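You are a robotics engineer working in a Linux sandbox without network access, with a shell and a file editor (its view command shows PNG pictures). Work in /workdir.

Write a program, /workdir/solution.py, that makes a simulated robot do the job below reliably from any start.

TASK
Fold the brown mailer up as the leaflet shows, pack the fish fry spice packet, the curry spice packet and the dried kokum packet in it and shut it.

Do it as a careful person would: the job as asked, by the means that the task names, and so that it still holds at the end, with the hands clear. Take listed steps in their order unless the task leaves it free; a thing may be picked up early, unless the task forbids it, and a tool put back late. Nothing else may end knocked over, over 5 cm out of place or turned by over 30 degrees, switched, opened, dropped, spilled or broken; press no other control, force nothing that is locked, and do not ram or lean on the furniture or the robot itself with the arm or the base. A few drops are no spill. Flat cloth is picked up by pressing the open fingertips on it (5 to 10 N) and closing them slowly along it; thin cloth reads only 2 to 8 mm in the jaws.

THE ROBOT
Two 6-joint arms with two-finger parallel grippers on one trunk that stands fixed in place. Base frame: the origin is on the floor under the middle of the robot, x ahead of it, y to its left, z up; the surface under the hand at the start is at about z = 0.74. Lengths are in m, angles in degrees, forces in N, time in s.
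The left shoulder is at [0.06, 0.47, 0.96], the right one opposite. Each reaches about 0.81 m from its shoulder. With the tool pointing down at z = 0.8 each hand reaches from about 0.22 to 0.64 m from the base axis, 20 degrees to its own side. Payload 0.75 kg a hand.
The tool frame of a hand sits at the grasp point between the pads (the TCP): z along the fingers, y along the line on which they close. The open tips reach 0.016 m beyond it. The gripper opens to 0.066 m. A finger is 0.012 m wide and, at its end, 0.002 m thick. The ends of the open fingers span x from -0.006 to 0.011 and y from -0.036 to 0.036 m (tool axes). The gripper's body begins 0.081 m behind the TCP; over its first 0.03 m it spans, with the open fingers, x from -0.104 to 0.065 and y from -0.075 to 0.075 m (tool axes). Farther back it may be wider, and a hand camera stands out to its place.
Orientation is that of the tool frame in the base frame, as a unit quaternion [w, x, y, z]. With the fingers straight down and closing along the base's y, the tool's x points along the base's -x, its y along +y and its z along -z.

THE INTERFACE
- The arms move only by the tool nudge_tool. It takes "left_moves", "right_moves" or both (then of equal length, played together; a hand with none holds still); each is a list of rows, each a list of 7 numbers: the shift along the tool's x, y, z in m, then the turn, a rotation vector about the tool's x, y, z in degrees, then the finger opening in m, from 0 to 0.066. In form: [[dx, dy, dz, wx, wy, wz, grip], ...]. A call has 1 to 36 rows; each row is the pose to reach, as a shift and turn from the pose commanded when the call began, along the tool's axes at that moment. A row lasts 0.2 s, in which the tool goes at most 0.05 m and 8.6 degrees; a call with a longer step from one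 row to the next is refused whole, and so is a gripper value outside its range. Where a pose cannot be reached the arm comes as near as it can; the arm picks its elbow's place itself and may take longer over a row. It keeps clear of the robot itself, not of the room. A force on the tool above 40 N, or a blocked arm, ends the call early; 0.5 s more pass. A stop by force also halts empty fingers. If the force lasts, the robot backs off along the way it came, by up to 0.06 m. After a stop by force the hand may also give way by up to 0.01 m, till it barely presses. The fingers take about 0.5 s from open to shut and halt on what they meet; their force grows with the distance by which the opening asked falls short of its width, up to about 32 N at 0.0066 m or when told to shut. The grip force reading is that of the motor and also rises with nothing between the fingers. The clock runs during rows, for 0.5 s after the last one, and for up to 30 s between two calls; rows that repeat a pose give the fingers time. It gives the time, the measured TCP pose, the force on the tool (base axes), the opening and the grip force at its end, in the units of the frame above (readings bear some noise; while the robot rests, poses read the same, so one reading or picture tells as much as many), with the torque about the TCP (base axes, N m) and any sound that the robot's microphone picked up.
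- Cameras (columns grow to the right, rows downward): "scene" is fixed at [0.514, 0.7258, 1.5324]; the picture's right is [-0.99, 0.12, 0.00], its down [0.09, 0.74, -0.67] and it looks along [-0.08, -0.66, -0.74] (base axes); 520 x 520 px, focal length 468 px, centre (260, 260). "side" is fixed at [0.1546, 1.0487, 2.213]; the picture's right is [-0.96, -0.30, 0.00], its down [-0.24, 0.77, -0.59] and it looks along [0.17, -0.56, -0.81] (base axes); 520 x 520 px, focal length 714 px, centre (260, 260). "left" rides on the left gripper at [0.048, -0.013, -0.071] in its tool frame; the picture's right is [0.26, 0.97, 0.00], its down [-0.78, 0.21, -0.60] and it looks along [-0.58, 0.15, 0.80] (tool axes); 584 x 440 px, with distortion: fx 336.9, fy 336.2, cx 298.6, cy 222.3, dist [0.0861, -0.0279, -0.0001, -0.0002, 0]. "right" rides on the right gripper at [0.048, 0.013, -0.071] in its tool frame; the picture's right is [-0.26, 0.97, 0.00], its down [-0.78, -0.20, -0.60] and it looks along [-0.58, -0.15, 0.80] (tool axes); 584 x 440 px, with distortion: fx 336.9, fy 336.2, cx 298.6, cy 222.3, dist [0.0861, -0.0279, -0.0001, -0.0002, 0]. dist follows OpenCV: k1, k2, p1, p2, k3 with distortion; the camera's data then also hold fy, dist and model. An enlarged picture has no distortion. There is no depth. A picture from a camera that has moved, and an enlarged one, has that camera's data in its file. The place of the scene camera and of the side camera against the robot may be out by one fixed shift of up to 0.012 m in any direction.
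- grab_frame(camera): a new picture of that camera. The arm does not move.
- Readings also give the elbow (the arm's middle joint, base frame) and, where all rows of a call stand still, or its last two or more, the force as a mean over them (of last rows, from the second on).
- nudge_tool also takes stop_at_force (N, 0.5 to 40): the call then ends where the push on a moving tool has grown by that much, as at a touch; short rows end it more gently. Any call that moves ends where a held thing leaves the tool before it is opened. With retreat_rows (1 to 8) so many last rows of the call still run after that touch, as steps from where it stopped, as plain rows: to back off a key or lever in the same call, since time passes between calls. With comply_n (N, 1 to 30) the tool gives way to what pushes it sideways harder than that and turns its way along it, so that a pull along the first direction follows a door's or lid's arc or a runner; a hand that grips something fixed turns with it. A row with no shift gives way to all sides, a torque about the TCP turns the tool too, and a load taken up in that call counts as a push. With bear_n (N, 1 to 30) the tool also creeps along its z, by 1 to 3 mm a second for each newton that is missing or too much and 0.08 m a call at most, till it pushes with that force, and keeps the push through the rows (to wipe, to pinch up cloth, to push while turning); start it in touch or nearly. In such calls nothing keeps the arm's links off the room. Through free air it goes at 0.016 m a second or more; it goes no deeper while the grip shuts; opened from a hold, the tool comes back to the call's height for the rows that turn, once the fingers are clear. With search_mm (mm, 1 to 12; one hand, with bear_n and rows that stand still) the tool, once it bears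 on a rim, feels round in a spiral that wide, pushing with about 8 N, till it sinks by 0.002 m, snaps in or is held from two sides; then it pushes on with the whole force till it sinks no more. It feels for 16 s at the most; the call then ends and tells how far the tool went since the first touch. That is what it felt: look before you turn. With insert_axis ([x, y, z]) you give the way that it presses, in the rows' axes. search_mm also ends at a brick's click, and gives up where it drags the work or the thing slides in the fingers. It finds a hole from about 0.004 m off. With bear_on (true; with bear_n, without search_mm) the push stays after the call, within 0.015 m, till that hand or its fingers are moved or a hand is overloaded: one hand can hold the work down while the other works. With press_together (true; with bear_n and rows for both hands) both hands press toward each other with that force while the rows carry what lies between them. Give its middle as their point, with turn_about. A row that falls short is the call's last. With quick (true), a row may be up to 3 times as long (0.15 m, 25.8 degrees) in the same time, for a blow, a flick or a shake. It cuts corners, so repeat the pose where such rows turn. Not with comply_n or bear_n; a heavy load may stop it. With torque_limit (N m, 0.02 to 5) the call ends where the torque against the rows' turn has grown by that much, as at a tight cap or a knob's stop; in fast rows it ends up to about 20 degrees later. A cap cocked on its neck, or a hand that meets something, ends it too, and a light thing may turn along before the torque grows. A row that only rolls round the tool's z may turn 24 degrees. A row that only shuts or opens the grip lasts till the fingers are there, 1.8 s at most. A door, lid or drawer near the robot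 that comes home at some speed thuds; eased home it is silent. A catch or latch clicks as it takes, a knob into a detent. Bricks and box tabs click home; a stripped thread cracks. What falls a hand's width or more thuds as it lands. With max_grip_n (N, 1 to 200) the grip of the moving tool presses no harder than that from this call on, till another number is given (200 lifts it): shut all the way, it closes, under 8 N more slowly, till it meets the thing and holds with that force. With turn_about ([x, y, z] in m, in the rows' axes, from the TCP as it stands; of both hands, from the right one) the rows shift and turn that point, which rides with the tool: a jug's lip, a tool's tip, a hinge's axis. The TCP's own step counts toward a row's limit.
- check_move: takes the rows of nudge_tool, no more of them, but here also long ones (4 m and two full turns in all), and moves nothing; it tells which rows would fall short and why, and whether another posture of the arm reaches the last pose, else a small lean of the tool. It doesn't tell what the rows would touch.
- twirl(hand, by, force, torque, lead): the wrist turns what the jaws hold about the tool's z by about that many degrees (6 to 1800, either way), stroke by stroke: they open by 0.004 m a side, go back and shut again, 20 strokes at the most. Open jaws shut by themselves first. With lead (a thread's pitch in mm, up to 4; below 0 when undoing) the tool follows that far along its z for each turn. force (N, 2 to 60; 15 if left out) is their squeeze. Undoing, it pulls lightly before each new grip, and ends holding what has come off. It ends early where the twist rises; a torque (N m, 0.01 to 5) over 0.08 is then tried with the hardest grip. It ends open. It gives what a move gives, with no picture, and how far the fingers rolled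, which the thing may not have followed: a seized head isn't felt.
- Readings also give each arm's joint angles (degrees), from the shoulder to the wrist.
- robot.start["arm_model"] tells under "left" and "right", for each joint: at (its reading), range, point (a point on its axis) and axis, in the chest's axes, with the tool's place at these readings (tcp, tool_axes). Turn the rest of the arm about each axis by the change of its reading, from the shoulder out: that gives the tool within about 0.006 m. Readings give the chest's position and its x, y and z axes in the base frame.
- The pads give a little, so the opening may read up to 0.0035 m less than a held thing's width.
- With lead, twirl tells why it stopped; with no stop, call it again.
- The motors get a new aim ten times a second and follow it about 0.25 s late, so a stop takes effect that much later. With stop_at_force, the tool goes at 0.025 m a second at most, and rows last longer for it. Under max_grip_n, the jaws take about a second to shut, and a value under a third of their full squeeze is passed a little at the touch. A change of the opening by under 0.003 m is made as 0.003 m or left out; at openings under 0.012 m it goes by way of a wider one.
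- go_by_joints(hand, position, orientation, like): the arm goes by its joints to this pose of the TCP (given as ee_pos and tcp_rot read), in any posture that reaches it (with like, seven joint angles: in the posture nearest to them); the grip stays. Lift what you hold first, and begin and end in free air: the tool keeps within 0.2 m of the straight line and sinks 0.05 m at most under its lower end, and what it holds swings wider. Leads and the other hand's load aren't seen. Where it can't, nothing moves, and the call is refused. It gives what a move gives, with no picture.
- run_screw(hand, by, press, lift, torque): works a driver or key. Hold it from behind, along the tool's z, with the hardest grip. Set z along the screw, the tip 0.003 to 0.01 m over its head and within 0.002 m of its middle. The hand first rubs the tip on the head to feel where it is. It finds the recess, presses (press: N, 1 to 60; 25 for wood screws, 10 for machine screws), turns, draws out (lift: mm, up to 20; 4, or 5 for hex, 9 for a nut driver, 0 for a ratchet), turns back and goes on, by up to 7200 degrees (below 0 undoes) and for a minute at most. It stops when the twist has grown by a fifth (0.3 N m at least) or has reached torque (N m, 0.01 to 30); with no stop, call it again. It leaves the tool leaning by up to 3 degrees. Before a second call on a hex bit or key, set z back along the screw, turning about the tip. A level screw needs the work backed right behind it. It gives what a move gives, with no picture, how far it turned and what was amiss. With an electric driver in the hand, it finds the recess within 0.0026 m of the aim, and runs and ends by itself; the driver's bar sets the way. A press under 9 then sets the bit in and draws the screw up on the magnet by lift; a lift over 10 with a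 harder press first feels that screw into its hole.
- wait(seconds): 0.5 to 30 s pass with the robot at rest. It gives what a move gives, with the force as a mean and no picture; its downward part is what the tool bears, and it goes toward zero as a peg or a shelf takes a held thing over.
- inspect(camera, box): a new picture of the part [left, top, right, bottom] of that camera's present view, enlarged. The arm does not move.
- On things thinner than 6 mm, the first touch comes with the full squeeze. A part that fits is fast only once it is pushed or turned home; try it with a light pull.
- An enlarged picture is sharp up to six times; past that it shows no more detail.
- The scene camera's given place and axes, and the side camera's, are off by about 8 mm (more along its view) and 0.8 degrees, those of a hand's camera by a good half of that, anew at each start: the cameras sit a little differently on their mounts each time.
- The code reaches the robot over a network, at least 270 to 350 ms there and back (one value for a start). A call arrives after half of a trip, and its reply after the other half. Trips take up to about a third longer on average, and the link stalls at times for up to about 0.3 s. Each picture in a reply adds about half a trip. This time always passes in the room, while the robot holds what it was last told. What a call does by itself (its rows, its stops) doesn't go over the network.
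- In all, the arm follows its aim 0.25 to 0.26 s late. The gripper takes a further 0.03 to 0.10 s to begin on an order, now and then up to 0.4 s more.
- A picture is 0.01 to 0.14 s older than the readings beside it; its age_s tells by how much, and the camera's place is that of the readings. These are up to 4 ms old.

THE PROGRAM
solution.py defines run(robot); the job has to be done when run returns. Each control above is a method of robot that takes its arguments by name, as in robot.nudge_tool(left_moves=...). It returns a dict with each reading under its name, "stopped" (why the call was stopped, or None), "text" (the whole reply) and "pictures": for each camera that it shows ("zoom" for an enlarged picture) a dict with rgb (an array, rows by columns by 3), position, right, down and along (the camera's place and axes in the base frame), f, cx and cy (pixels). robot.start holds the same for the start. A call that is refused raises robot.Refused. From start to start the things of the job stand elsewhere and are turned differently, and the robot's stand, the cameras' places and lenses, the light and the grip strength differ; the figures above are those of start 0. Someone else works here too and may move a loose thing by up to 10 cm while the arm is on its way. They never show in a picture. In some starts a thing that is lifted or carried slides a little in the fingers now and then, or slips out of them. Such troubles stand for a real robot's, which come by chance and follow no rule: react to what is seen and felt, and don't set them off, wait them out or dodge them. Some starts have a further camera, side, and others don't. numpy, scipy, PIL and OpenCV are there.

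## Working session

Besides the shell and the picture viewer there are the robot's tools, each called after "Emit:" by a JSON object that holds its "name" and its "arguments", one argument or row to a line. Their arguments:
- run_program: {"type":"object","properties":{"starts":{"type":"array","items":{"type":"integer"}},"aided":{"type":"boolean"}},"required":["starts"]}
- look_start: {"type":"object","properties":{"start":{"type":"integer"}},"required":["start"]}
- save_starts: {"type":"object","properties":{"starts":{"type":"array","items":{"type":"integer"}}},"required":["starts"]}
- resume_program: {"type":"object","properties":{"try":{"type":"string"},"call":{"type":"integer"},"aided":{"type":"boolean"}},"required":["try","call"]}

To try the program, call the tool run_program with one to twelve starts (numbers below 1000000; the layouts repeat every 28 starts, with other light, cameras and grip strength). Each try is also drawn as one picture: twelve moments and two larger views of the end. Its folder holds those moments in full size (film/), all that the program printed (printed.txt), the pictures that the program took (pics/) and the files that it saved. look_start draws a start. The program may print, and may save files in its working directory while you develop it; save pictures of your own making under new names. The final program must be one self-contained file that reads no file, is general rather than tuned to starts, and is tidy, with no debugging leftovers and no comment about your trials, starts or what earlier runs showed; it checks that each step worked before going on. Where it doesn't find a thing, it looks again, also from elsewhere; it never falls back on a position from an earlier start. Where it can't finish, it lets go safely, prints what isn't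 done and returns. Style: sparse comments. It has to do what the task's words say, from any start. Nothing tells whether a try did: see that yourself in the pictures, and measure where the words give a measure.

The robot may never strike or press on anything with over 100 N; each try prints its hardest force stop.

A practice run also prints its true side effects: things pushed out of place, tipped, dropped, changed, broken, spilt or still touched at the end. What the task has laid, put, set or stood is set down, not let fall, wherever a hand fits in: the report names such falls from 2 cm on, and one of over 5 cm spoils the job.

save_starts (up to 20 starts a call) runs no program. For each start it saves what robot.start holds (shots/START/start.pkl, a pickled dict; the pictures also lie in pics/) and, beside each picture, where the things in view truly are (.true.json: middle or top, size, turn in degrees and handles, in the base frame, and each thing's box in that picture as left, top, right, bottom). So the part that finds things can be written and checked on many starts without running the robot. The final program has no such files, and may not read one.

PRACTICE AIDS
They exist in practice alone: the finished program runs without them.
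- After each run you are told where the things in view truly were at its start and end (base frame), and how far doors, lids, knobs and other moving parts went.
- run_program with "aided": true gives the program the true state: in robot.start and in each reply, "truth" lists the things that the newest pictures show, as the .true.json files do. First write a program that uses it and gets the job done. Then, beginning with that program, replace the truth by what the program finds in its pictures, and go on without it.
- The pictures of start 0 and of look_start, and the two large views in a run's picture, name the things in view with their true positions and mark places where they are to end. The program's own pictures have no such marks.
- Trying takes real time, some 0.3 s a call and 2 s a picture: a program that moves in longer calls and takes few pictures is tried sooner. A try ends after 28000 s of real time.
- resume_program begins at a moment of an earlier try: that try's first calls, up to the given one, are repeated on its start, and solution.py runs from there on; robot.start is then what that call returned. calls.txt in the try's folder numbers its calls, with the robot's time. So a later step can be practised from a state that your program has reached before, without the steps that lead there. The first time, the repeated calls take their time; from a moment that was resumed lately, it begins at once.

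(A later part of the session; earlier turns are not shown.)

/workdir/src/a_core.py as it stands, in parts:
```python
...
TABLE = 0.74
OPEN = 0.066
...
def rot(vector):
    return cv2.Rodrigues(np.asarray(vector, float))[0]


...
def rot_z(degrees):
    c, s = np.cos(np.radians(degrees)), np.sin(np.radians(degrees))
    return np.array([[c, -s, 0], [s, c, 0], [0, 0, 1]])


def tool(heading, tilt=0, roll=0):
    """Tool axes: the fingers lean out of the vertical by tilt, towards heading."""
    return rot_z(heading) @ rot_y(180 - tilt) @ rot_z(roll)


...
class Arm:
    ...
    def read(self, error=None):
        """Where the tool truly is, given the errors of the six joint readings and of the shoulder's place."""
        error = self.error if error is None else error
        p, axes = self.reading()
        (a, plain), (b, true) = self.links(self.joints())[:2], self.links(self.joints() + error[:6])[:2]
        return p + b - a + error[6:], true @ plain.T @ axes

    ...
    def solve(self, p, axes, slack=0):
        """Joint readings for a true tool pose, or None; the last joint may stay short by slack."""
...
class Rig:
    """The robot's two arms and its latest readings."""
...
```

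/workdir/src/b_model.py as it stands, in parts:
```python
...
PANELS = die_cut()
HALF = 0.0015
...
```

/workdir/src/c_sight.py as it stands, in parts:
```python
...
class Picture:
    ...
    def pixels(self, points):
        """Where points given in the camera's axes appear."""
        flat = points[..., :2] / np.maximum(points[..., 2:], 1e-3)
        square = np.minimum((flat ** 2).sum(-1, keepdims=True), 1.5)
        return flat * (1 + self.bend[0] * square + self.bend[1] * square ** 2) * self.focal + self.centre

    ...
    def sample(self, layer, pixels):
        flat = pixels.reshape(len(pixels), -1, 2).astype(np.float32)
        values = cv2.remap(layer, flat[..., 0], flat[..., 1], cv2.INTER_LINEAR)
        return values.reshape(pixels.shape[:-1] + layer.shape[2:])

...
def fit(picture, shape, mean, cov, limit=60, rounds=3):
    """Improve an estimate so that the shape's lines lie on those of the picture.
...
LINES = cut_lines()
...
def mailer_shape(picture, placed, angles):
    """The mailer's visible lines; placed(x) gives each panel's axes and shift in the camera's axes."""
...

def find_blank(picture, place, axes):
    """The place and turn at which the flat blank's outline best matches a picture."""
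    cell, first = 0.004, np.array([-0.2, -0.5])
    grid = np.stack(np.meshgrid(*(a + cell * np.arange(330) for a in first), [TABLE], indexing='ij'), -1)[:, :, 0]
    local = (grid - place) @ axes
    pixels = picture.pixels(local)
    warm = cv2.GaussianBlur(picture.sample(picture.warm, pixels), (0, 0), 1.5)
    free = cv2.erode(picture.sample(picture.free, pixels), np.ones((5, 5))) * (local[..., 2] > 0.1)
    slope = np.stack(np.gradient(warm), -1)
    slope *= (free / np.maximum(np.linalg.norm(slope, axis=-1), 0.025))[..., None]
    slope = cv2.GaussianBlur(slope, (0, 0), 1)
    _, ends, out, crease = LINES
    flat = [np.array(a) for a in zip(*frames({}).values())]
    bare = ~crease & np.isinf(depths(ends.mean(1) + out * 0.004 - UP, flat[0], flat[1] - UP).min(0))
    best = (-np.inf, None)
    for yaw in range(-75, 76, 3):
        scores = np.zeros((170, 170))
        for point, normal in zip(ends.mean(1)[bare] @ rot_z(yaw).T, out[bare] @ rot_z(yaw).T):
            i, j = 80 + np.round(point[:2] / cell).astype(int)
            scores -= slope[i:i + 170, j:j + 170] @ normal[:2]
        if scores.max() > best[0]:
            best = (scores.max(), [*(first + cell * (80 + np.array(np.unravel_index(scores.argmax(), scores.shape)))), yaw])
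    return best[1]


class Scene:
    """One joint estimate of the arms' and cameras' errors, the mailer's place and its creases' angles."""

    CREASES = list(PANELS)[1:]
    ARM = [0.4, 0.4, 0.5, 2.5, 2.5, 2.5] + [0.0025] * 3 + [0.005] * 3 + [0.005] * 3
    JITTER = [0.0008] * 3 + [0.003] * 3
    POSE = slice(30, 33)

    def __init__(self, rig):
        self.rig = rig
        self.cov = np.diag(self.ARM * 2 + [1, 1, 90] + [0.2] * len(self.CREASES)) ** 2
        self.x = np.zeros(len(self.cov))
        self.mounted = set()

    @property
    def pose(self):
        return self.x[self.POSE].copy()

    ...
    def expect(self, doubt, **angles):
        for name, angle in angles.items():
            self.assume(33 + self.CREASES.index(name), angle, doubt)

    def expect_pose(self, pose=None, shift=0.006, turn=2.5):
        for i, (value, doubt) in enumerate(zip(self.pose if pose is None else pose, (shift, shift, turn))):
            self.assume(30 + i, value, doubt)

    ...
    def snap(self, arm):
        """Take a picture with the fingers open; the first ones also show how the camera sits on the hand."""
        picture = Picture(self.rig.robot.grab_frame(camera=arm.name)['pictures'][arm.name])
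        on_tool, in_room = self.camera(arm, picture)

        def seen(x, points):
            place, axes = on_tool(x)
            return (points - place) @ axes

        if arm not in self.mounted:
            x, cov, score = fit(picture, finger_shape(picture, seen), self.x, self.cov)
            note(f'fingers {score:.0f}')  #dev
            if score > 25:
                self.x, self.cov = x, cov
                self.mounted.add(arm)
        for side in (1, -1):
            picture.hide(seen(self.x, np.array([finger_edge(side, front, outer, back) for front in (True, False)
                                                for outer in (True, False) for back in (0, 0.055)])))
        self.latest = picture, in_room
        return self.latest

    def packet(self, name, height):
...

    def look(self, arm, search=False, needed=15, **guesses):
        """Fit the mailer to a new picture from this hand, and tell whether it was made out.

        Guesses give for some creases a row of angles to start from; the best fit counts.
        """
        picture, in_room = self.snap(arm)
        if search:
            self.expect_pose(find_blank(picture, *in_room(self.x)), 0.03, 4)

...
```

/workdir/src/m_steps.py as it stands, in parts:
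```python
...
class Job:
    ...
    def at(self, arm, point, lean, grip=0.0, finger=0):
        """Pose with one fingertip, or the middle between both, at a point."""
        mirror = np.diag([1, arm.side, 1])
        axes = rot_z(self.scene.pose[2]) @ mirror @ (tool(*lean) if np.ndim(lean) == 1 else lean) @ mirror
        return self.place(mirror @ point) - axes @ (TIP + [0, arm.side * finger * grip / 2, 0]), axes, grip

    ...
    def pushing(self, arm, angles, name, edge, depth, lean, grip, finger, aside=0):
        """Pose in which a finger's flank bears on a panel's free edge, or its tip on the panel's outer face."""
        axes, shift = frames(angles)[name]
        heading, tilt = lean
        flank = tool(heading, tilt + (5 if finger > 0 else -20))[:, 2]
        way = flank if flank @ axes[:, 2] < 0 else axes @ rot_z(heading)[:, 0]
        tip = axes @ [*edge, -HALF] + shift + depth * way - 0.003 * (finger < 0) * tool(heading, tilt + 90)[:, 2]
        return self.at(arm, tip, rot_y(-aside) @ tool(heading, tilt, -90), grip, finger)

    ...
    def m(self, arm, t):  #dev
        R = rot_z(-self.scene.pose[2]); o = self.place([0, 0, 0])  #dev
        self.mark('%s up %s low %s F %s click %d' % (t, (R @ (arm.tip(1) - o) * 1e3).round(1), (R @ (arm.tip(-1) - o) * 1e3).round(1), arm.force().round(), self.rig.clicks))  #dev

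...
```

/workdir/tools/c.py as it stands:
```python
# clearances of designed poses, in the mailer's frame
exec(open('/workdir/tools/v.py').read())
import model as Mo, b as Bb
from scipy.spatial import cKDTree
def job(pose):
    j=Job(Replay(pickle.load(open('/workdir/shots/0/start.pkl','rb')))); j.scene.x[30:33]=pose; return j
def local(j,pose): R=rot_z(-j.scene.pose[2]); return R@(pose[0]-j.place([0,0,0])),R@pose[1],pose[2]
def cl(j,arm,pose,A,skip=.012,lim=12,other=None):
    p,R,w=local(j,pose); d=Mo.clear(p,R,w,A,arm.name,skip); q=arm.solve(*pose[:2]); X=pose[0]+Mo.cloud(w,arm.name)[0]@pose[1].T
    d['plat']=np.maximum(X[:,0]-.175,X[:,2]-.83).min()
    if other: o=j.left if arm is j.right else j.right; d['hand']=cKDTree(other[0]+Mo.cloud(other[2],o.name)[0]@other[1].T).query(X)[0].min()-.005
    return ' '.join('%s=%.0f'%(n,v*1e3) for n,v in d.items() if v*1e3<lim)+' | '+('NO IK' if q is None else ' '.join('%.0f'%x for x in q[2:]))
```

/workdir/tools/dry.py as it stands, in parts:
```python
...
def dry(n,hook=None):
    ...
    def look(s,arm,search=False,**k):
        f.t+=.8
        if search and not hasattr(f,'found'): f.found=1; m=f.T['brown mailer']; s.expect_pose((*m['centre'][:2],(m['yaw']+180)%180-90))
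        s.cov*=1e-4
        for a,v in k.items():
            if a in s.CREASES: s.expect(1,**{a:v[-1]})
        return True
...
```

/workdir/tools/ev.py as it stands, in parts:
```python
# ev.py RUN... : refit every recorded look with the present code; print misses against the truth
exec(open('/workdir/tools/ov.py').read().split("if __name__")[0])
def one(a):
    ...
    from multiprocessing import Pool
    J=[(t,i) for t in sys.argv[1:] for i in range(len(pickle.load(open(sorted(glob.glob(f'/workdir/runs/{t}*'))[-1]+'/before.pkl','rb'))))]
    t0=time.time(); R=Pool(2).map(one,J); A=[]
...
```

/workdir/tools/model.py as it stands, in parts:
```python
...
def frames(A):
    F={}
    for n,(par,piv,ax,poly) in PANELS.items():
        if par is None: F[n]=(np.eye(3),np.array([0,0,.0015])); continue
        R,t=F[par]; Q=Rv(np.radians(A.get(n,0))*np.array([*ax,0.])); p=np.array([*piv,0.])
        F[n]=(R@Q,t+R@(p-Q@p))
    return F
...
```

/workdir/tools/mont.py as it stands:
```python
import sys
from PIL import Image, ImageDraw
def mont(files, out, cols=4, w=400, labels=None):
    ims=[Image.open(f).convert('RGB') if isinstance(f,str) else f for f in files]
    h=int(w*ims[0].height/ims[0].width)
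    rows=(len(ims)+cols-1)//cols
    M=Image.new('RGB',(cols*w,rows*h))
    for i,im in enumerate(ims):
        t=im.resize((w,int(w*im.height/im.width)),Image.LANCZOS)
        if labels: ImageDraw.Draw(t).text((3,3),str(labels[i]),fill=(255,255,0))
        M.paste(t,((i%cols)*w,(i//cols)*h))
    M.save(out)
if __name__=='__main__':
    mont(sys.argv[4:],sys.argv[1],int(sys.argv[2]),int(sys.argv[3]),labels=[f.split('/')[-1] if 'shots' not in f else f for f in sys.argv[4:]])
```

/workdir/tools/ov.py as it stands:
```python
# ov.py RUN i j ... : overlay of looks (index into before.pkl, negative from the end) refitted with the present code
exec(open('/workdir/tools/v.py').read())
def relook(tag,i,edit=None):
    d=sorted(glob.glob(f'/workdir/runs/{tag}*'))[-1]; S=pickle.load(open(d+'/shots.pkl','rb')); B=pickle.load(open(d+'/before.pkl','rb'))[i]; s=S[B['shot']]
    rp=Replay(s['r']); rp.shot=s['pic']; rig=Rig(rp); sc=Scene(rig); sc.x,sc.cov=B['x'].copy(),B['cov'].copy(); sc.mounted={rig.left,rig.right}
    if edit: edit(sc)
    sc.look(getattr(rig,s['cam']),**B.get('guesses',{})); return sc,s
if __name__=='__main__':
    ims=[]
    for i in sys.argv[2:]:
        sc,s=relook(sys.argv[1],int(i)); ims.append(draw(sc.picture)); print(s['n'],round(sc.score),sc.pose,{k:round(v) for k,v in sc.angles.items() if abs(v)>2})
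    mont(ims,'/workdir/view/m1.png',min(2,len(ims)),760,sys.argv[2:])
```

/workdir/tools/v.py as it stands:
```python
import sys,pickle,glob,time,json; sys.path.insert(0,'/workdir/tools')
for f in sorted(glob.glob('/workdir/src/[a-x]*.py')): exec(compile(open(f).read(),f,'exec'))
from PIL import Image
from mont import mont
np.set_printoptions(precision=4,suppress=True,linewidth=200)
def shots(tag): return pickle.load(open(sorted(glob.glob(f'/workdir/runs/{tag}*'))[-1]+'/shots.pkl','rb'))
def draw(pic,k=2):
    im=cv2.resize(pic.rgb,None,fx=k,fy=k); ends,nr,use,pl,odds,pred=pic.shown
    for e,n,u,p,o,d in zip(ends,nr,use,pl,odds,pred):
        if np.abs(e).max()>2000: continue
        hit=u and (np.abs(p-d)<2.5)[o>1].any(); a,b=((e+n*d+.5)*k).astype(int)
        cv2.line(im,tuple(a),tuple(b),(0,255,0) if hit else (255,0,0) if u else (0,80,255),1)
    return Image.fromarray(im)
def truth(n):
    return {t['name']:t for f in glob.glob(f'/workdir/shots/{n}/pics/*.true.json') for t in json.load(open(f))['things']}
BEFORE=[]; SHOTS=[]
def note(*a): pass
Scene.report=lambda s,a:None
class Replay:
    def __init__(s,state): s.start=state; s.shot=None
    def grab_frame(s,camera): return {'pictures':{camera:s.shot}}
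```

View /workdir/view/m1.png

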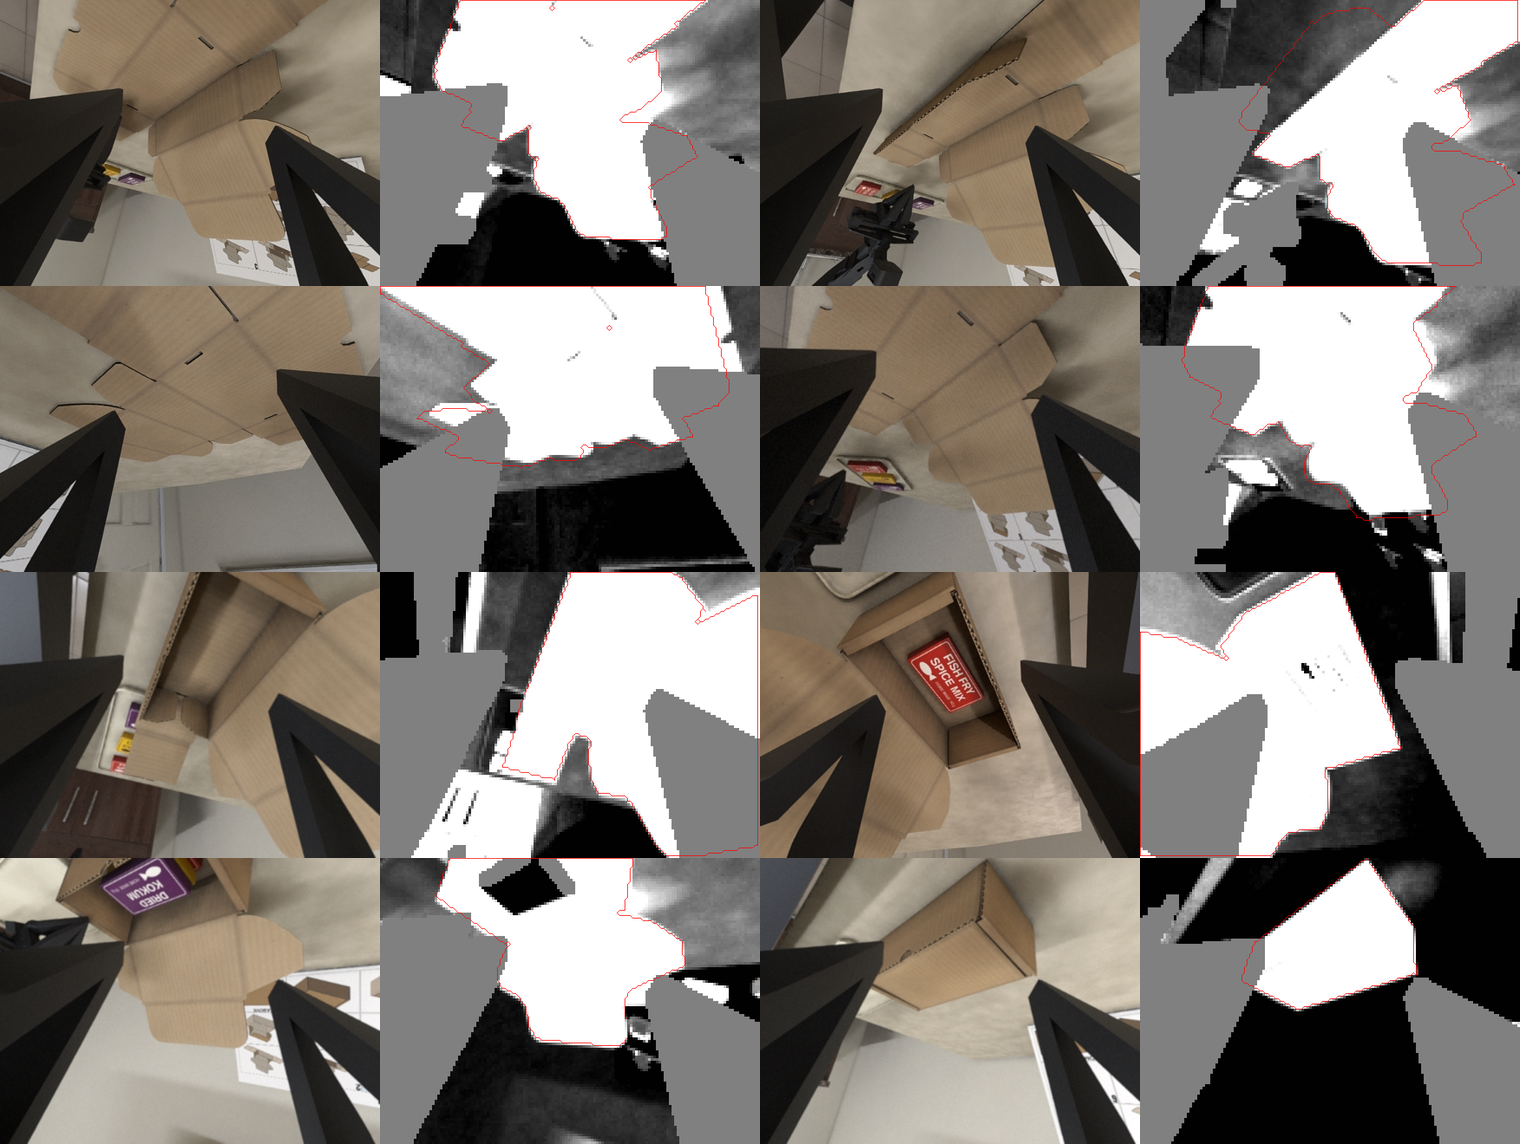

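```bash
cd /workdir; cp -r src old/src_066; python3 - <<'E'
import re
s=open('src/c_sight.py').read()
a=s.index('def find_blank'); b=s.index('class Scene')
s=s[:a]+'''def covered(picture, axes, shifts):
    """Warmth of the unmasked pixels within the outline of panels that are given in the camera's axes."""
    mask = np.zeros(picture.free.shape, np.uint8)
    for (_, _, _, outline), turn, shift in zip(PANELS.values(), axes, shifts):
        cv2.fillConvexPoly(mask, picture.pixels(outline @ turn[:, :2].T + shift).round().astype(np.int32), 1)
    return picture.warm[mask * picture.free > 0.5]


def find_mailer(picture, place, axes, angles, guess, shift, turn):
    """The place and turn near a guess at which the mailer's outline best matches a picture."""
    panel, ends, out, crease = LINES
    pick = ~crease | (np.abs(np.r_[0, list(angles.values())][panel]) > 20)
    turns, shifts = (np.array(a)[panel[pick]] for a in zip(*frames(angles).values()))
    layers = np.dstack([cv2.GaussianBlur(picture.warm, (0, 0), 2), picture.free])

    def rate(pose, xs, width):
        spots = np.array([(pose[0] + x, pose[1] + y, TABLE) for x in xs for y in xs]) - place
        inner, outer = (picture.sample(layers, picture.pixels(
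            (spots @ axes)[:, None] + (np.einsum('nij,nj->ni', turns, (ends.mean(1) + d * out)[pick]) + shifts)
            @ rot_z(pose[2]).T @ axes)) for d in (-width, width))
        scores = (np.clip(inner[..., 0] - outer[..., 0], -0.2, 0.2) * inner[..., 1] * outer[..., 1]).sum(1)
        return scores.max(), (*(spots[scores.argmax()] + place)[:2], pose[2])

    def best(pose, shift, turn, width):
        return sorted((rate((*pose[:2], pose[2] + yaw), np.arange(-shift, shift + 1e-6, width), width)
                       for yaw in np.arange(-turn, turn + 1, 400 * width)), reverse=True)

    return max(best(pose, 0.012, 4, 0.004)[0] for _, pose in best(guess, shift, turn, 0.012)[:4])[1]


'''+s[b:]
a=s.index('    def look(self, arm, search')
s=s[:a]+'''    def look(self, arm, search=None, **guesses):
        """Fit the mailer to the latest picture, and tell whether it was made out.

        Search gives how far (m, degrees) it may have gone. Guesses give for some creases a row of angles to start from.
        """
        picture, in_room = self.latest
        n, fits, before = len(self.x), [], (self.x.copy(), self.cov.copy())

        def placed(x):
            place, axes = in_room(x)
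            turn, origin = rot_z(x[32]), np.array([x[30], x[31], TABLE])
            turns, shifts = map(np.array, zip(*frames(dict(zip(self.CREASES, x[33:]))).values()))
            return axes.T @ turn @ turns, (shifts @ turn.T + origin - place) @ axes

        BEFORE.append(dict(x=self.x.copy(), cov=self.cov.copy(), shot=len(SHOTS) - 1, guesses=guesses, search=search, level=dict(self.level)))  #dev
        for angles in zip(*guesses.values()) if guesses else [()]:
            self.expect(9, **dict(zip(guesses, angles)))
            if search:
                self.expect_pose(find_mailer(picture, *in_room(self.x), self.angles, before[0][self.POSE], *search), 0.03, 4)
            x, cov, score = fit(picture, mailer_shape(picture, placed, lambda x: x[33:n]), np.r_[self.x, np.zeros(6)],
                                block_diag(self.cov, np.diag(self.JITTER) ** 2), 25 if search else 60)
            warmth = covered(picture, *placed(x))
            card = np.clip((warmth - self.level.get(arm.name, -np.inf)) / 0.05, -1, 1)
            fits.append((score + card.sum() / 400, score, x[:n], cov[:n, :n], warmth))
            fits[-1] += (getattr(picture, 'shown', None), card.mean())  #dev
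        _, score, x, cov, warmth = max(fits, key=lambda result: result[0])[:5]
        self.scores = ['%.0f%+.0f' % (f[1], f[0] - f[1] - min(g[0] - g[1] for g in fits)) for f in fits]  #dev
        self.picture, self.score, picture.shown, self.card = picture, score, *max(fits, key=lambda result: result[0])[5:]  #dev
        found = score >= 20
        self.x, self.cov = (x, cov) if found else before
        if found:
            self.level[arm.name] = np.percentile(warmth, 35) - 0.085
            self.rig.left.error, self.rig.right.error = x[:9], x[15:24]
        self.report(arm)  #dev
        return found
'''
s=s.replace("        self.mounted = set()\n","        self.mounted, self.level = set(), {}\n")
s=s.replace("        self.latest = picture, in_room\n        return self.latest\n","        self.latest = picture, in_room\n")
open('src/c_sight.py','w').write(s)
s=open('tools/ov.py').read()
s=s.replace("    sc.look(getattr(rig,s['cam']),**B.get('guesses',{})); return sc,s","""    arm=getattr(rig,s['cam']); sc.snap(arm); sc.level=dict(B.get('level') or {s['cam']:{'066':.305,'005':.3}.get(tag[:3],.26 if s['cam']=='left' else .33)})
    sc.found=sc.look(arm,**{'search':B.get('search'),**B.get('guesses',{}),**kw}); return sc,s""").replace("def relook(tag,i,edit=None):","def relook(tag,i,edit=None,**kw):")
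open('tools/ov.py','w').write(s)
E
cat > /tmp/t.py <<'E'
exec(open('/workdir/tools/ov.py').read().split("if __name__")[0])
def one(a):
    tag,i=a; d=sorted(glob.glob(f'/workdir/runs/{tag}*'))[-1]
    t0=time.time(); sc,s=relook(tag,i); t1=time.time(); T=s['T']; m=T.get('brown mailer')
    if m is None: return ''
    tp=np.array([*m['centre'][:2],(m['yaw']+180)%180-90]); e=(sc.pose-tp)*[1e3,1e3,1]
    rng=np.random.default_rng(i)
    def edit(sc): sc.x[30:33]=tp+rng.uniform(-1,1,3)*[.08,.08,20]
    s2,_=relook(tag,i,edit,search=(.11,28)); e2=(s2.pose-tp)*[1e3,1e3,1]
    ok=lambda e:np.abs(e/[10,10,3]).max()<1
    return '%s %d %s %s c%.2f %s | %.0f c%.2f %s  %.1f/%.1fs'%(tag,i,s['cam'][0],'/'.join(sc.scores),sc.card,'' if ok(e) else e.round(),s2.score,s2.card,'' if ok(e2) else e2.round(),t1-t0,time.time()-t1)
if __name__=='__main__':
    from multiprocessing import Pool
    J=[(t,i) for t in ('066_start0','056','057','061','063','064','065') for i in range(len(pickle.load(open(sorted(glob.glob(f'/workdir/runs/{t}*'))[-1]+'/before.pkl','rb'))))]
    print('\n'.join(Pool(2).map(one,J)))
E
python3 /tmp/t.py
```

```text
066_start0 0 l 204+0 c0.97  | 204 c0.97   0.3/0.3s
066_start0 1 l 134+0 c0.99  | 122 c0.99   0.2/0.3s
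066_start0 2 l 116+0 c0.99  | 107 c0.99   0.2/0.3s
066_start0 3 r 163+0 c0.97  | 167 c0.97 [-19.  12.   2.]  0.2/0.3s
066_start0 4 r 168+0 c0.99  | 160 c0.99   0.2/0.3s
066_start0 5 l 118+0 c0.99  | 118 c0.99   0.2/0.3s
066_start0 6 l 126+0 c0.98  | 121 c0.99   0.3/0.3s
066_start0 7 l 44+0/47+0 c0.99  | 42 c0.99   0.3/0.4s
066_start0 8 l 51+0 c0.99  | 45 c0.99   0.1/0.2s
066_start0 9 l 119+0/126+0/128+0 c0.97  | 124 c0.97   0.6/0.8s
066_start0 10 l 113+0 c0.96  | 112 c0.96   0.2/0.3s
066_start0 11 l 136+0 c0.97  | 132 c0.97   0.3/0.3s
066_start0 12 l 135+0 c0.97  | 129 c0.97   0.2/0.3s
066_start0 13 l 136+0/139+0/140+0 c0.98  | 138 c0.98   0.6/0.9s
066_start0 14 l 145+0 c0.99  | 140 c0.99   0.2/0.3s
066_start0 15 l 104+2/118+0 c0.99  | 108 c0.99   0.4/0.6s
066_start0 16 l 133+0/133+0 c0.99  | 127 c0.99   0.4/0.6s
066_start0 17 l 150+0 c0.99  | 142 c0.99   0.2/0.3s
066_start0 18 l 73+0/51+1/67+42/55+46 c0.96  | 165 c0.99   0.9/1.4s
066_start0 19 l 17+0 c0.98 [ 16. -39.  14.] | 101 c0.98   0.2/0.3s
066_start0 20 l 5+13/10+3/11+0 c0.78 [-8. -4. 10.] | 111 c0.98   0.7/1.0s
066_start0 21 l 88+7/62+1/76+0 c0.97  | 113 c0.98   0.7/1.0s
066_start0 22 l -26+6/-18+5/-15+0 c0.80 [ -0.  33. -11.] | 120 c0.95   0.6/1.0s
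056 0 l 103+0 c0.99  | 105 c0.99   0.2/0.4s
056 1 r 124+0 c1.00  | 127 c0.99   0.3/0.3s
056 2 r 121+0/142+0/149+0/149+0 c0.99  | 141 c0.99   0.9/1.4s
056 3 r 111+0/120+1/118+1/123+1 c0.99  | 130 c0.99   0.9/1.4s
056 4 r 115+0/118+0 c0.98  | 110 c0.98   0.4/0.6s
056 5 l 82+0 c0.99  | 77 c1.00   0.2/0.3s
056 6 r 104+0 c0.99  | 107 c0.98   0.2/0.3s
057 0 l 85+0 c1.00  | 35 c0.99   0.2/0.4s
057 1 r 96+0 c0.99  | 94 c0.99   0.2/0.4s
061 0 r 126+0 c1.00  | 117 c1.00   0.2/0.4s
061 1 r 137+0 c0.98  | 132 c0.98   0.2/0.4s
061 2 r 140+0 c0.99  | 114 c1.00   0.2/0.4s
061 3 r 106+0 c0.77  | 116 c0.76   0.2/0.4s
063 0 l 66+0 c0.79  | 61 c0.79   0.2/0.3s
063 1 l 82+0/103+25/107+24/103+24 c0.85  | 98 c0.85   0.8/1.3s
063 2 l 104+0/106+13/113+13/114+13 c0.84  | 104 c0.84   0.8/1.3s


064 0 l 92+0 c0.83  | 85 c0.83   0.2/0.3s
064 1 l 1+0/15+44/7+41/-2+37 c0.70 [ 23. -10.  -3.] | 43 c1.00   0.6/1.1s
065 0 l 79+0 c0.82  | 81 c0.82   0.2/0.3s
065 1 l 51+0/69+13/89+18/93+17 c1.00  | 90 c1.00   0.6/1.2s
```

```bash
cd /workdir; python3 - <<'E'
s=open('src/c_sight.py').read()
a=s.index('    def look(self, arm, search')
s=s[:a]+'''    def look(self, arm, shift=0.11, turn=28, **guesses):
        """Fit the mailer to a new picture from this hand, and tell whether it was made out.

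        It may have gone by shift and turn. Guesses give for some creases a row of angles to start from, the likeliest last.
        """
        picture, in_room = self.snap(arm)
        n, fits, before = len(self.x), [], (self.x, self.cov)

        def placed(x):
            place, axes = in_room(x)
            yaw, origin = rot_z(x[32]), np.array([x[30], x[31], TABLE])
            turns, shifts = map(np.array, zip(*frames(dict(zip(self.CREASES, x[33:]))).values()))
            return axes.T @ yaw @ turns, (shifts @ yaw.T + origin - place) @ axes

        BEFORE.append(dict(x=self.x.copy(), cov=self.cov.copy(), shot=len(SHOTS) - 1, guesses=dict(guesses, shift=shift, turn=turn), level=dict(self.level)))  #dev
        starts = [dict(zip(guesses, angles)) for angles in zip(*guesses.values())] or [{}]
        spot = find_mailer(picture, *in_room(self.x), {**self.angles, **starts[-1]}, self.pose, shift, turn)
        far = np.abs((spot - self.pose) / [0.005, 0.005, 2.5]).max() > 1
        for moved, angles in product((False, True) if far else (False,), starts):
            self.x, self.cov = (a.copy() for a in before)
            self.expect(9, **angles)
            if moved:
                self.expect_pose(spot, 0.02, 3)
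            x, cov, score = fit(picture, mailer_shape(picture, placed, lambda x: x[33:n]), np.r_[self.x, np.zeros(6)],
                                block_diag(self.cov, np.diag(self.JITTER) ** 2), 25 if moved else 60)
            warmth = covered(picture, *placed(x))
            card = np.clip((warmth - self.level.get(arm.name, -np.inf)) / 0.05, -1, 1).sum() / 400
            fits.append((score + card * (arm.name in self.level) - 12 * moved, score, x[:n], cov[:n, :n], warmth))
            fits[-1] += (getattr(picture, 'shown', None), moved)  #dev
        _, score, x, cov, warmth = max(fits, key=lambda result: result[0])[:5]
        self.scores = ['%s%.0f' % ('m' * f[-1], f[0] - max(fits, key=lambda result: result[0])[0] + score) for f in fits]  #dev
        self.picture, self.score, picture.shown, self.card = picture, score, *max(fits, key=lambda result: result[0])[5:]  #dev
        found = score >= 24
        self.x, self.cov = (x, cov) if found else before
        if found:
            self.level[arm.name] = np.percentile(warmth, 35) - 0.085
            self.rig.left.error, self.rig.right.error = x[:9], x[15:24]
        self.report(arm)  #dev
        return found
'''
s=s.replace("        self.latest = picture, in_room\n","        self.latest = picture, in_room\n        return self.latest\n")
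s=s.replace("""scores.max(), (*(spots[scores.argmax()] + place)[:2], pose[2])""","""scores.max(), (*(spots[scores.argmax()] + place)[:2], pose[2])""").replace("return max(best(pose, 0.012, 4, 0.004)[0] for _, pose in best(guess, shift, turn, 0.012)[:4])[1]","return np.array(max(best(pose, 0.012, 4, 0.004)[0] for _, pose in best(guess, shift, turn, 0.012)[:4])[1])")
open('src/c_sight.py','w').write(s)
s=open('tools/ov.py').read()
s=s.replace("sc.snap(arm); ","").replace("'search':B.get('search'),","")
open('tools/ov.py','w').write(s)
E
sed -i 's/,search=(.11,28))/)/; s/ c%.2f %s | %.0f c%.2f/ %d %s | %.0f %d/' /tmp/t.py; python3 /tmp/t.py | awk '{print $1,$2,$4,$5,$6,$7,$8,$9,$10,$11,$12,$13,$14}' | cut -c1-110 | paste - - 
cat > /tmp/t2.py <<'E'
exec(open('/workdir/tools/v.py').read())
def one(n):
    st=pickle.load(open(f'/workdir/shots/{n}/start.pkl','rb')); rp=Replay(st); rp.shot=st['pictures']['left']; rig=Rig(rp); sc=Scene(rig); sc.expect_pose((.35,.18,0),.1,30)
    t0=time.time(); sc.look(rig.left,.2,60); m=truth(n)['brown mailer']; return '%d %s %s %.1fs'%(n,sc.scores,((sc.pose-[*m['centre'][:2],(m['yaw']+180)%180-90])*[1e3,1e3,1]).round(),time.time()-t0)
if __name__=='__main__':
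    from multiprocessing import Pool
    print(' | '.join(Pool(2).map(one,range(28))))
E
python3 /tmp/t2.py
```

```text
066_start0 0 204 0 | 198 0 [ 1. -15. -7.] 0.4/0.6s 	066_start0 1 134/m116 0 | 123 1 0.5/0.5s     
066_start0 2 116 0 | 108 1 0.3/0.4s     	066_start0 3 163/m155 0 | 167 1 [-17. 11. 2.] 0.5/0.5s  
066_start0 4 168 0 | 161 1 0.3/0.5s     	066_start0 5 118 0 | 115 0 0.3/0.5s     
066_start0 6 126 0 | 122 1 0.3/0.5s     	066_start0 7 45/47/m28/m31 0 | 44 1 0.7/0.6s     
066_start0 8 51 0 | 46 1 0.3/0.4s     	066_start0 9 119/126/128 0 | 125 1 0.7/1.2s     
066_start0 10 113/m102 0 | 114 1 0.5/0.5s     	066_start0 11 136/m123 0 | 134 1 0.5/0.5s     
066_start0 12 135 0 | 130 1 0.3/0.5s     	066_start0 13 136/139/140/m-0/m127/m127 0 | 140 1 1.3/1.1s     
066_start0 14 145 0 | 141 1 0.3/0.5s     	066_start0 15 106/118 0 | 109 1 0.5/0.8s     
066_start0 16 133/133 0 | 128 1 0.5/0.8s     	066_start0 17 150 0 | 143 1 0.3/0.5s     
066_start0 18 39/18/75/67/m99/m95/m161/m169 1 | 166 1 1.9/1.8s     	066_start0 19 22/m101 1 | 102 1 0.5/0.5s     
066_start0 20 -17/-24/-25/m109/m99/m88 1 | 112 1 1.4/1.2s     	066_start0 21 101/68/81/m113/m103/m99 1 | 114 1 1.3/1.2s     
066_start0 22 -34/-28/-29/m125/m93/m80 1 | 123 1 1.3/1.2s     	056 0 103/m96 0 | 105 1 0.6/0.5s     
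056 1 124/m118 0 | 133 1 0.6/0.6s     	056 2 121/142/149/149 0 | 135 1 0.9/1.5s     
056 3 110/120/118/123 0 | 130 1 0.9/1.5s     	056 4 115/118 0 | 117 1 0.5/0.8s     
056 5 82/m63 0 | 78 1 0.6/0.5s     	056 6 104 0 | 109 1 0.3/0.5s     
057 0 85/m68 0 | 38 1 0.6/0.5s     	057 1 96 0 | 95 1 0.3/0.5s     
061 0 126 0 | 118 1 0.4/0.5s     	061 1 137/m117 0 | 133 1 0.6/0.5s     
061 2 140/m72 0 | 115 1 0.6/0.5s     	061 3 106 0 | 117 1 0.4/0.5s     
063 0 66/m39 0 | 61 1 0.5/0.5s     	063 1 58/104/107/103/m47/m86/m71/m79 0 | 107 1 1.7/1.6s     
063 2 91/107/113/114 0 | 107 1 0.9/1.6s     	            
            	064 0 92/m79 0 | 86 1 0.6/0.5s     
064 1 -60/-2/-12/-25/m12/m51/m42/m37 1 | 54 1 1.3/1.2s     	065 0 79/m76 0 | 81 1 0.6/0.5s     
065 1 34/64/90/93/m12/m54/m71/m62 0 | 88 1 1.5/1.3s     	
0 ['163', 'm154'] [ 5. -6. -2.] 1.0s | 1 ['3', 'm197'] [-4.  7.  5.] 1.0s | 2 ['155', 'm149'] [ 3. -3. -1.] 1.0s | 3 ['1', 'm195'] [-10.  -9.  -1.] 1.1s | 4 ['12', 'm104'] [ 4. 11.  2.] 1.0s | 5 ['-0', 'm147'] [-5. 10.  3.] 1.1s | 6 ['207', 'm203'] [-10.  -3.   3.] 1.1s | 7 ['-4', 'm119'] [8. 9. 4.] 1.0s | 8 ['118', 'm174'] [ 7. -3. -1.] 0.9s | 9 ['-7', 'm103'] [1. 4. 0.] 1.0s | 10 ['156', 'm138'] [10.  7. -3.] 1.1s | 11 ['-4', 'm167'] [ 2. -3. -2.] 1.0s | 12 ['-2', 'm134'] [17.  8.  1.] 0.9s | 13 ['-5', 'm74'] [-4.  2. -2.] 0.9s | 14 ['3', 'm103'] [ 7. 12. -1.] 1.0s | 15 ['19', 'm101'] [-8. -3.  1.] 0.9s | 16 ['-0', 'm118'] [-7. -5.  1.] 1.0s | 17 ['27', 'm112'] [-0.  5. -0.] 1.0s | 18 ['44', 'm220'] [-5. -0.  3.] 0.9s | 19 ['-2', 'm83'] [13.  6. -1.] 0.8s | 20 ['124', 'm168'] [4. 3. 1.] 1.0s | 21 ['2', 'm159'] [-4. -3.  4.] 1.0s | 22 ['15', 'm90'] [11.  2.  1.] 0.9s | 23 ['-7', 'm138'] [-1. -1. -3.] 0.8s | 24 ['-5', 'm160'] [6. 9. 2.] 0.8s | 25 ['-5', 'm152'] [10. 13. -1.] 0.8s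 | 26 ['124', 'm118'] [ 5.  2. -2.] 0.8s | 27 ['15', 'm78'] [ 4.  4. -4.] 0.8s
```

```bash
cd /workdir; sed -i 's/return self.at(arm, tip, rot_y(-aside) @ tool(heading, tilt, -90), grip, finger)/return self.at(arm, tip, rot(np.radians(aside) * rot_z(heading)[:, 0]) @ tool(heading, tilt, -90), grip, finger)/' src/m_steps.py
cat > /tmp/t.py <<'E'
exec(open('/workdir/tools/c.py').read())
for pose in ([.376,.25,0],[.40,.24,-9]):
  j=job(pose); arm=j.left; hold=j.at(j.right,(0.024, 0.093, 0.003), (-76, 45, 0))
  for aside,y in ((0,-.025),(-15,-.045),(-22,-.06)):
    print(pose,aside,y)
    for a in (16,60,100,125,146):
        p=j.pushing(arm, {'front': a}, 'front', (-0.125, y), min(0.014, 0.0735 * np.radians(a) - 0.005),(0, np.interp(a, (50, 135), (6, 28))), np.interp(a, (70, 120), (OPEN, 0.03)), 1, aside)
        print('  ',a,cl(j,arm,p,dict(front=a,back=78,lid=-30,lfe=30 if a<90 else 0,lbe=-15,rbe=-15),lim=25,other=hold))
E
python3 /tmp/t.py
```

```text
[0.376, 0.25, 0] 0 -0.025
   16 base=23 front=0 table=18 | 128 -10 28 148
   60 front=0 | 124 -11 36 145
   100 front=6 hand=18 | 124 -27 31 159
   125 front=11 hand=12 | NO IK
   146 front=12 hand=7 | NO IK
[0.376, 0.25, 0] -15 -0.045
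   16 base=19 front=0 table=14 | 134 27 14 110
   60 front=-0 | 129 14 22 120
   100 front=6 hand=22 | 130 -10 14 144
   125 front=9 hand=14 | 131 -54 9 -171
   146 front=9 hand=7 | 130 -87 9 -138
[0.376, 0.25, 0] -22 -0.06
   16 base=17 front=0 table=12 | 135 68 12 69
   60 front=-1 | 131 38 18 98
   100 front=5 hand=22 | NO IK
   125 front=8 hand=14 | NO IK
   146 front=7 hand=4 | NO IK
[0.4, 0.24, -9] 0 -0.025
   16 base=23 front=0 table=18 | 126 -8 28 133
   60 front=0 | 121 -8 36 131
   100 front=6 hand=18 | 122 -23 29 144
   125 front=11 hand=12 | 123 -41 23 161
   146 front=12 hand=7 | NO IK
[0.4, 0.24, -9] -15 -0.045
   16 base=19 front=0 table=14 | 130 32 18 93
   60 front=-0 | 125 20 26 103
   100 front=6 hand=22 | 126 11 16 113
   125 front=9 hand=14 | NO IK
   146 front=9 hand=7 | NO IK
[0.4, 0.24, -9] -22 -0.06
   16 base=17 front=0 table=12 | 131 59 19 66
   60 front=-1 | 127 40 24 84
   100 front=5 hand=22 | 127 42 13 83
   125 front=8 hand=14 | NO IK
   146 front=7 hand=4 | NO IK
```

```bash
cd /workdir; cat > /tmp/t.py <<'E'
exec(open('/workdir/tools/c.py').read())
def push(j,arm,a,y,yaw,aside,roll,top):
    axes, shift = frames({'front':a})['front']; tilt=np.interp(a, (50, 135), (6, top)); depth=min(0.014, 0.0735 * np.radians(a) - 0.005)
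    flank = tool(0, tilt + 5)[:, 2]; way = flank if flank @ axes[:, 2] < 0 else axes[:, 0]
    tip = axes @ [-.125,y, -HALF] + shift + depth * way
    return j.at(arm, tip, rot([np.radians(aside),0,0]) @ tool(0, tilt, roll+yaw), np.interp(a, (70, 120), (OPEN, 0.03)), 1 if roll<0 else -1)
for roll,yaw,aside,y in ((-90,0,0,-.025),(-90,20,0,-.025),(-90,30,0,-.025),(-90,20,0,-.035),(-90,30,5,-.03),(-90,40,0,-.035),(90,0,0,-.025),(90,0,0,-.04),(90,-20,0,-.03)):
  Q=[];H=[];F=[]
  for pose in ([.372,.255,1],[.40,.24,-10],[.385,.245,-3]):
    j=job(pose); arm=j.left; hold=j.at(j.right,(0.024, 0.093, 0.003), (-76, 45, 0)); arm.HIGH=arm.HIGH+[0,0,0,0,0,20]; arm.LOW=arm.LOW-[0,0,0,0,8,20]
    for a in (16,60,100,125,146):
        p=push(j,arm,a,y,yaw,aside,roll,28); q=arm.solve(*p[:2]); Q.append(q)
        t=cl(j,arm,p,dict(front=a,back=78,lid=-30,lfe=30 if a<90 else 0,lbe=-15,rbe=-15),lim=99,other=hold); d=dict(x.split('=') for x in t.split('|')[0].split()); H.append(int(d.get('hand',99))); F.append(int(d['front']))
  Q=np.array(Q); print(roll,yaw,aside,y,'q5min %.0f q6max %.0f hand %d'%(Q[:,4].min(),np.abs(Q[:,5]).max(),min(H)),F[-5:])
E
python3 /tmp/t.py
```

```text
-90 0 0 -0.025 q5min 19 q6max 178 hand 7 [0, 0, 6, 11, 12]
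-90 20 0 -0.025 q5min 20 q6max 168 hand 7 [-1, -1, 3, 9, 12]
-90 30 0 -0.025 q5min 20 q6max 158 hand -2 [-1, -1, 1, 8, 11]
-90 20 0 -0.035 q5min 21 q6max 167 hand -2 [-1, -1, 3, 9, 12]
-90 30 5 -0.03 q5min 26 q6max 154 hand -4 [-1, -1, 1, 8, 12]
-90 40 0 -0.035 q5min 21 q6max 147 hand -4 [-1, -1, 0, 7, 11]
90 0 0 -0.025 q5min 20 q6max 50 hand 6 [0, 0, 6, 11, 12]
90 0 0 -0.04 q5min 21 q6max 48 hand 3 [0, 0, 6, 11, 12]
90 -20 0 -0.03 q5min 20 q6max 30 hand -3 [-1, -1, 3, 9, 12]
```

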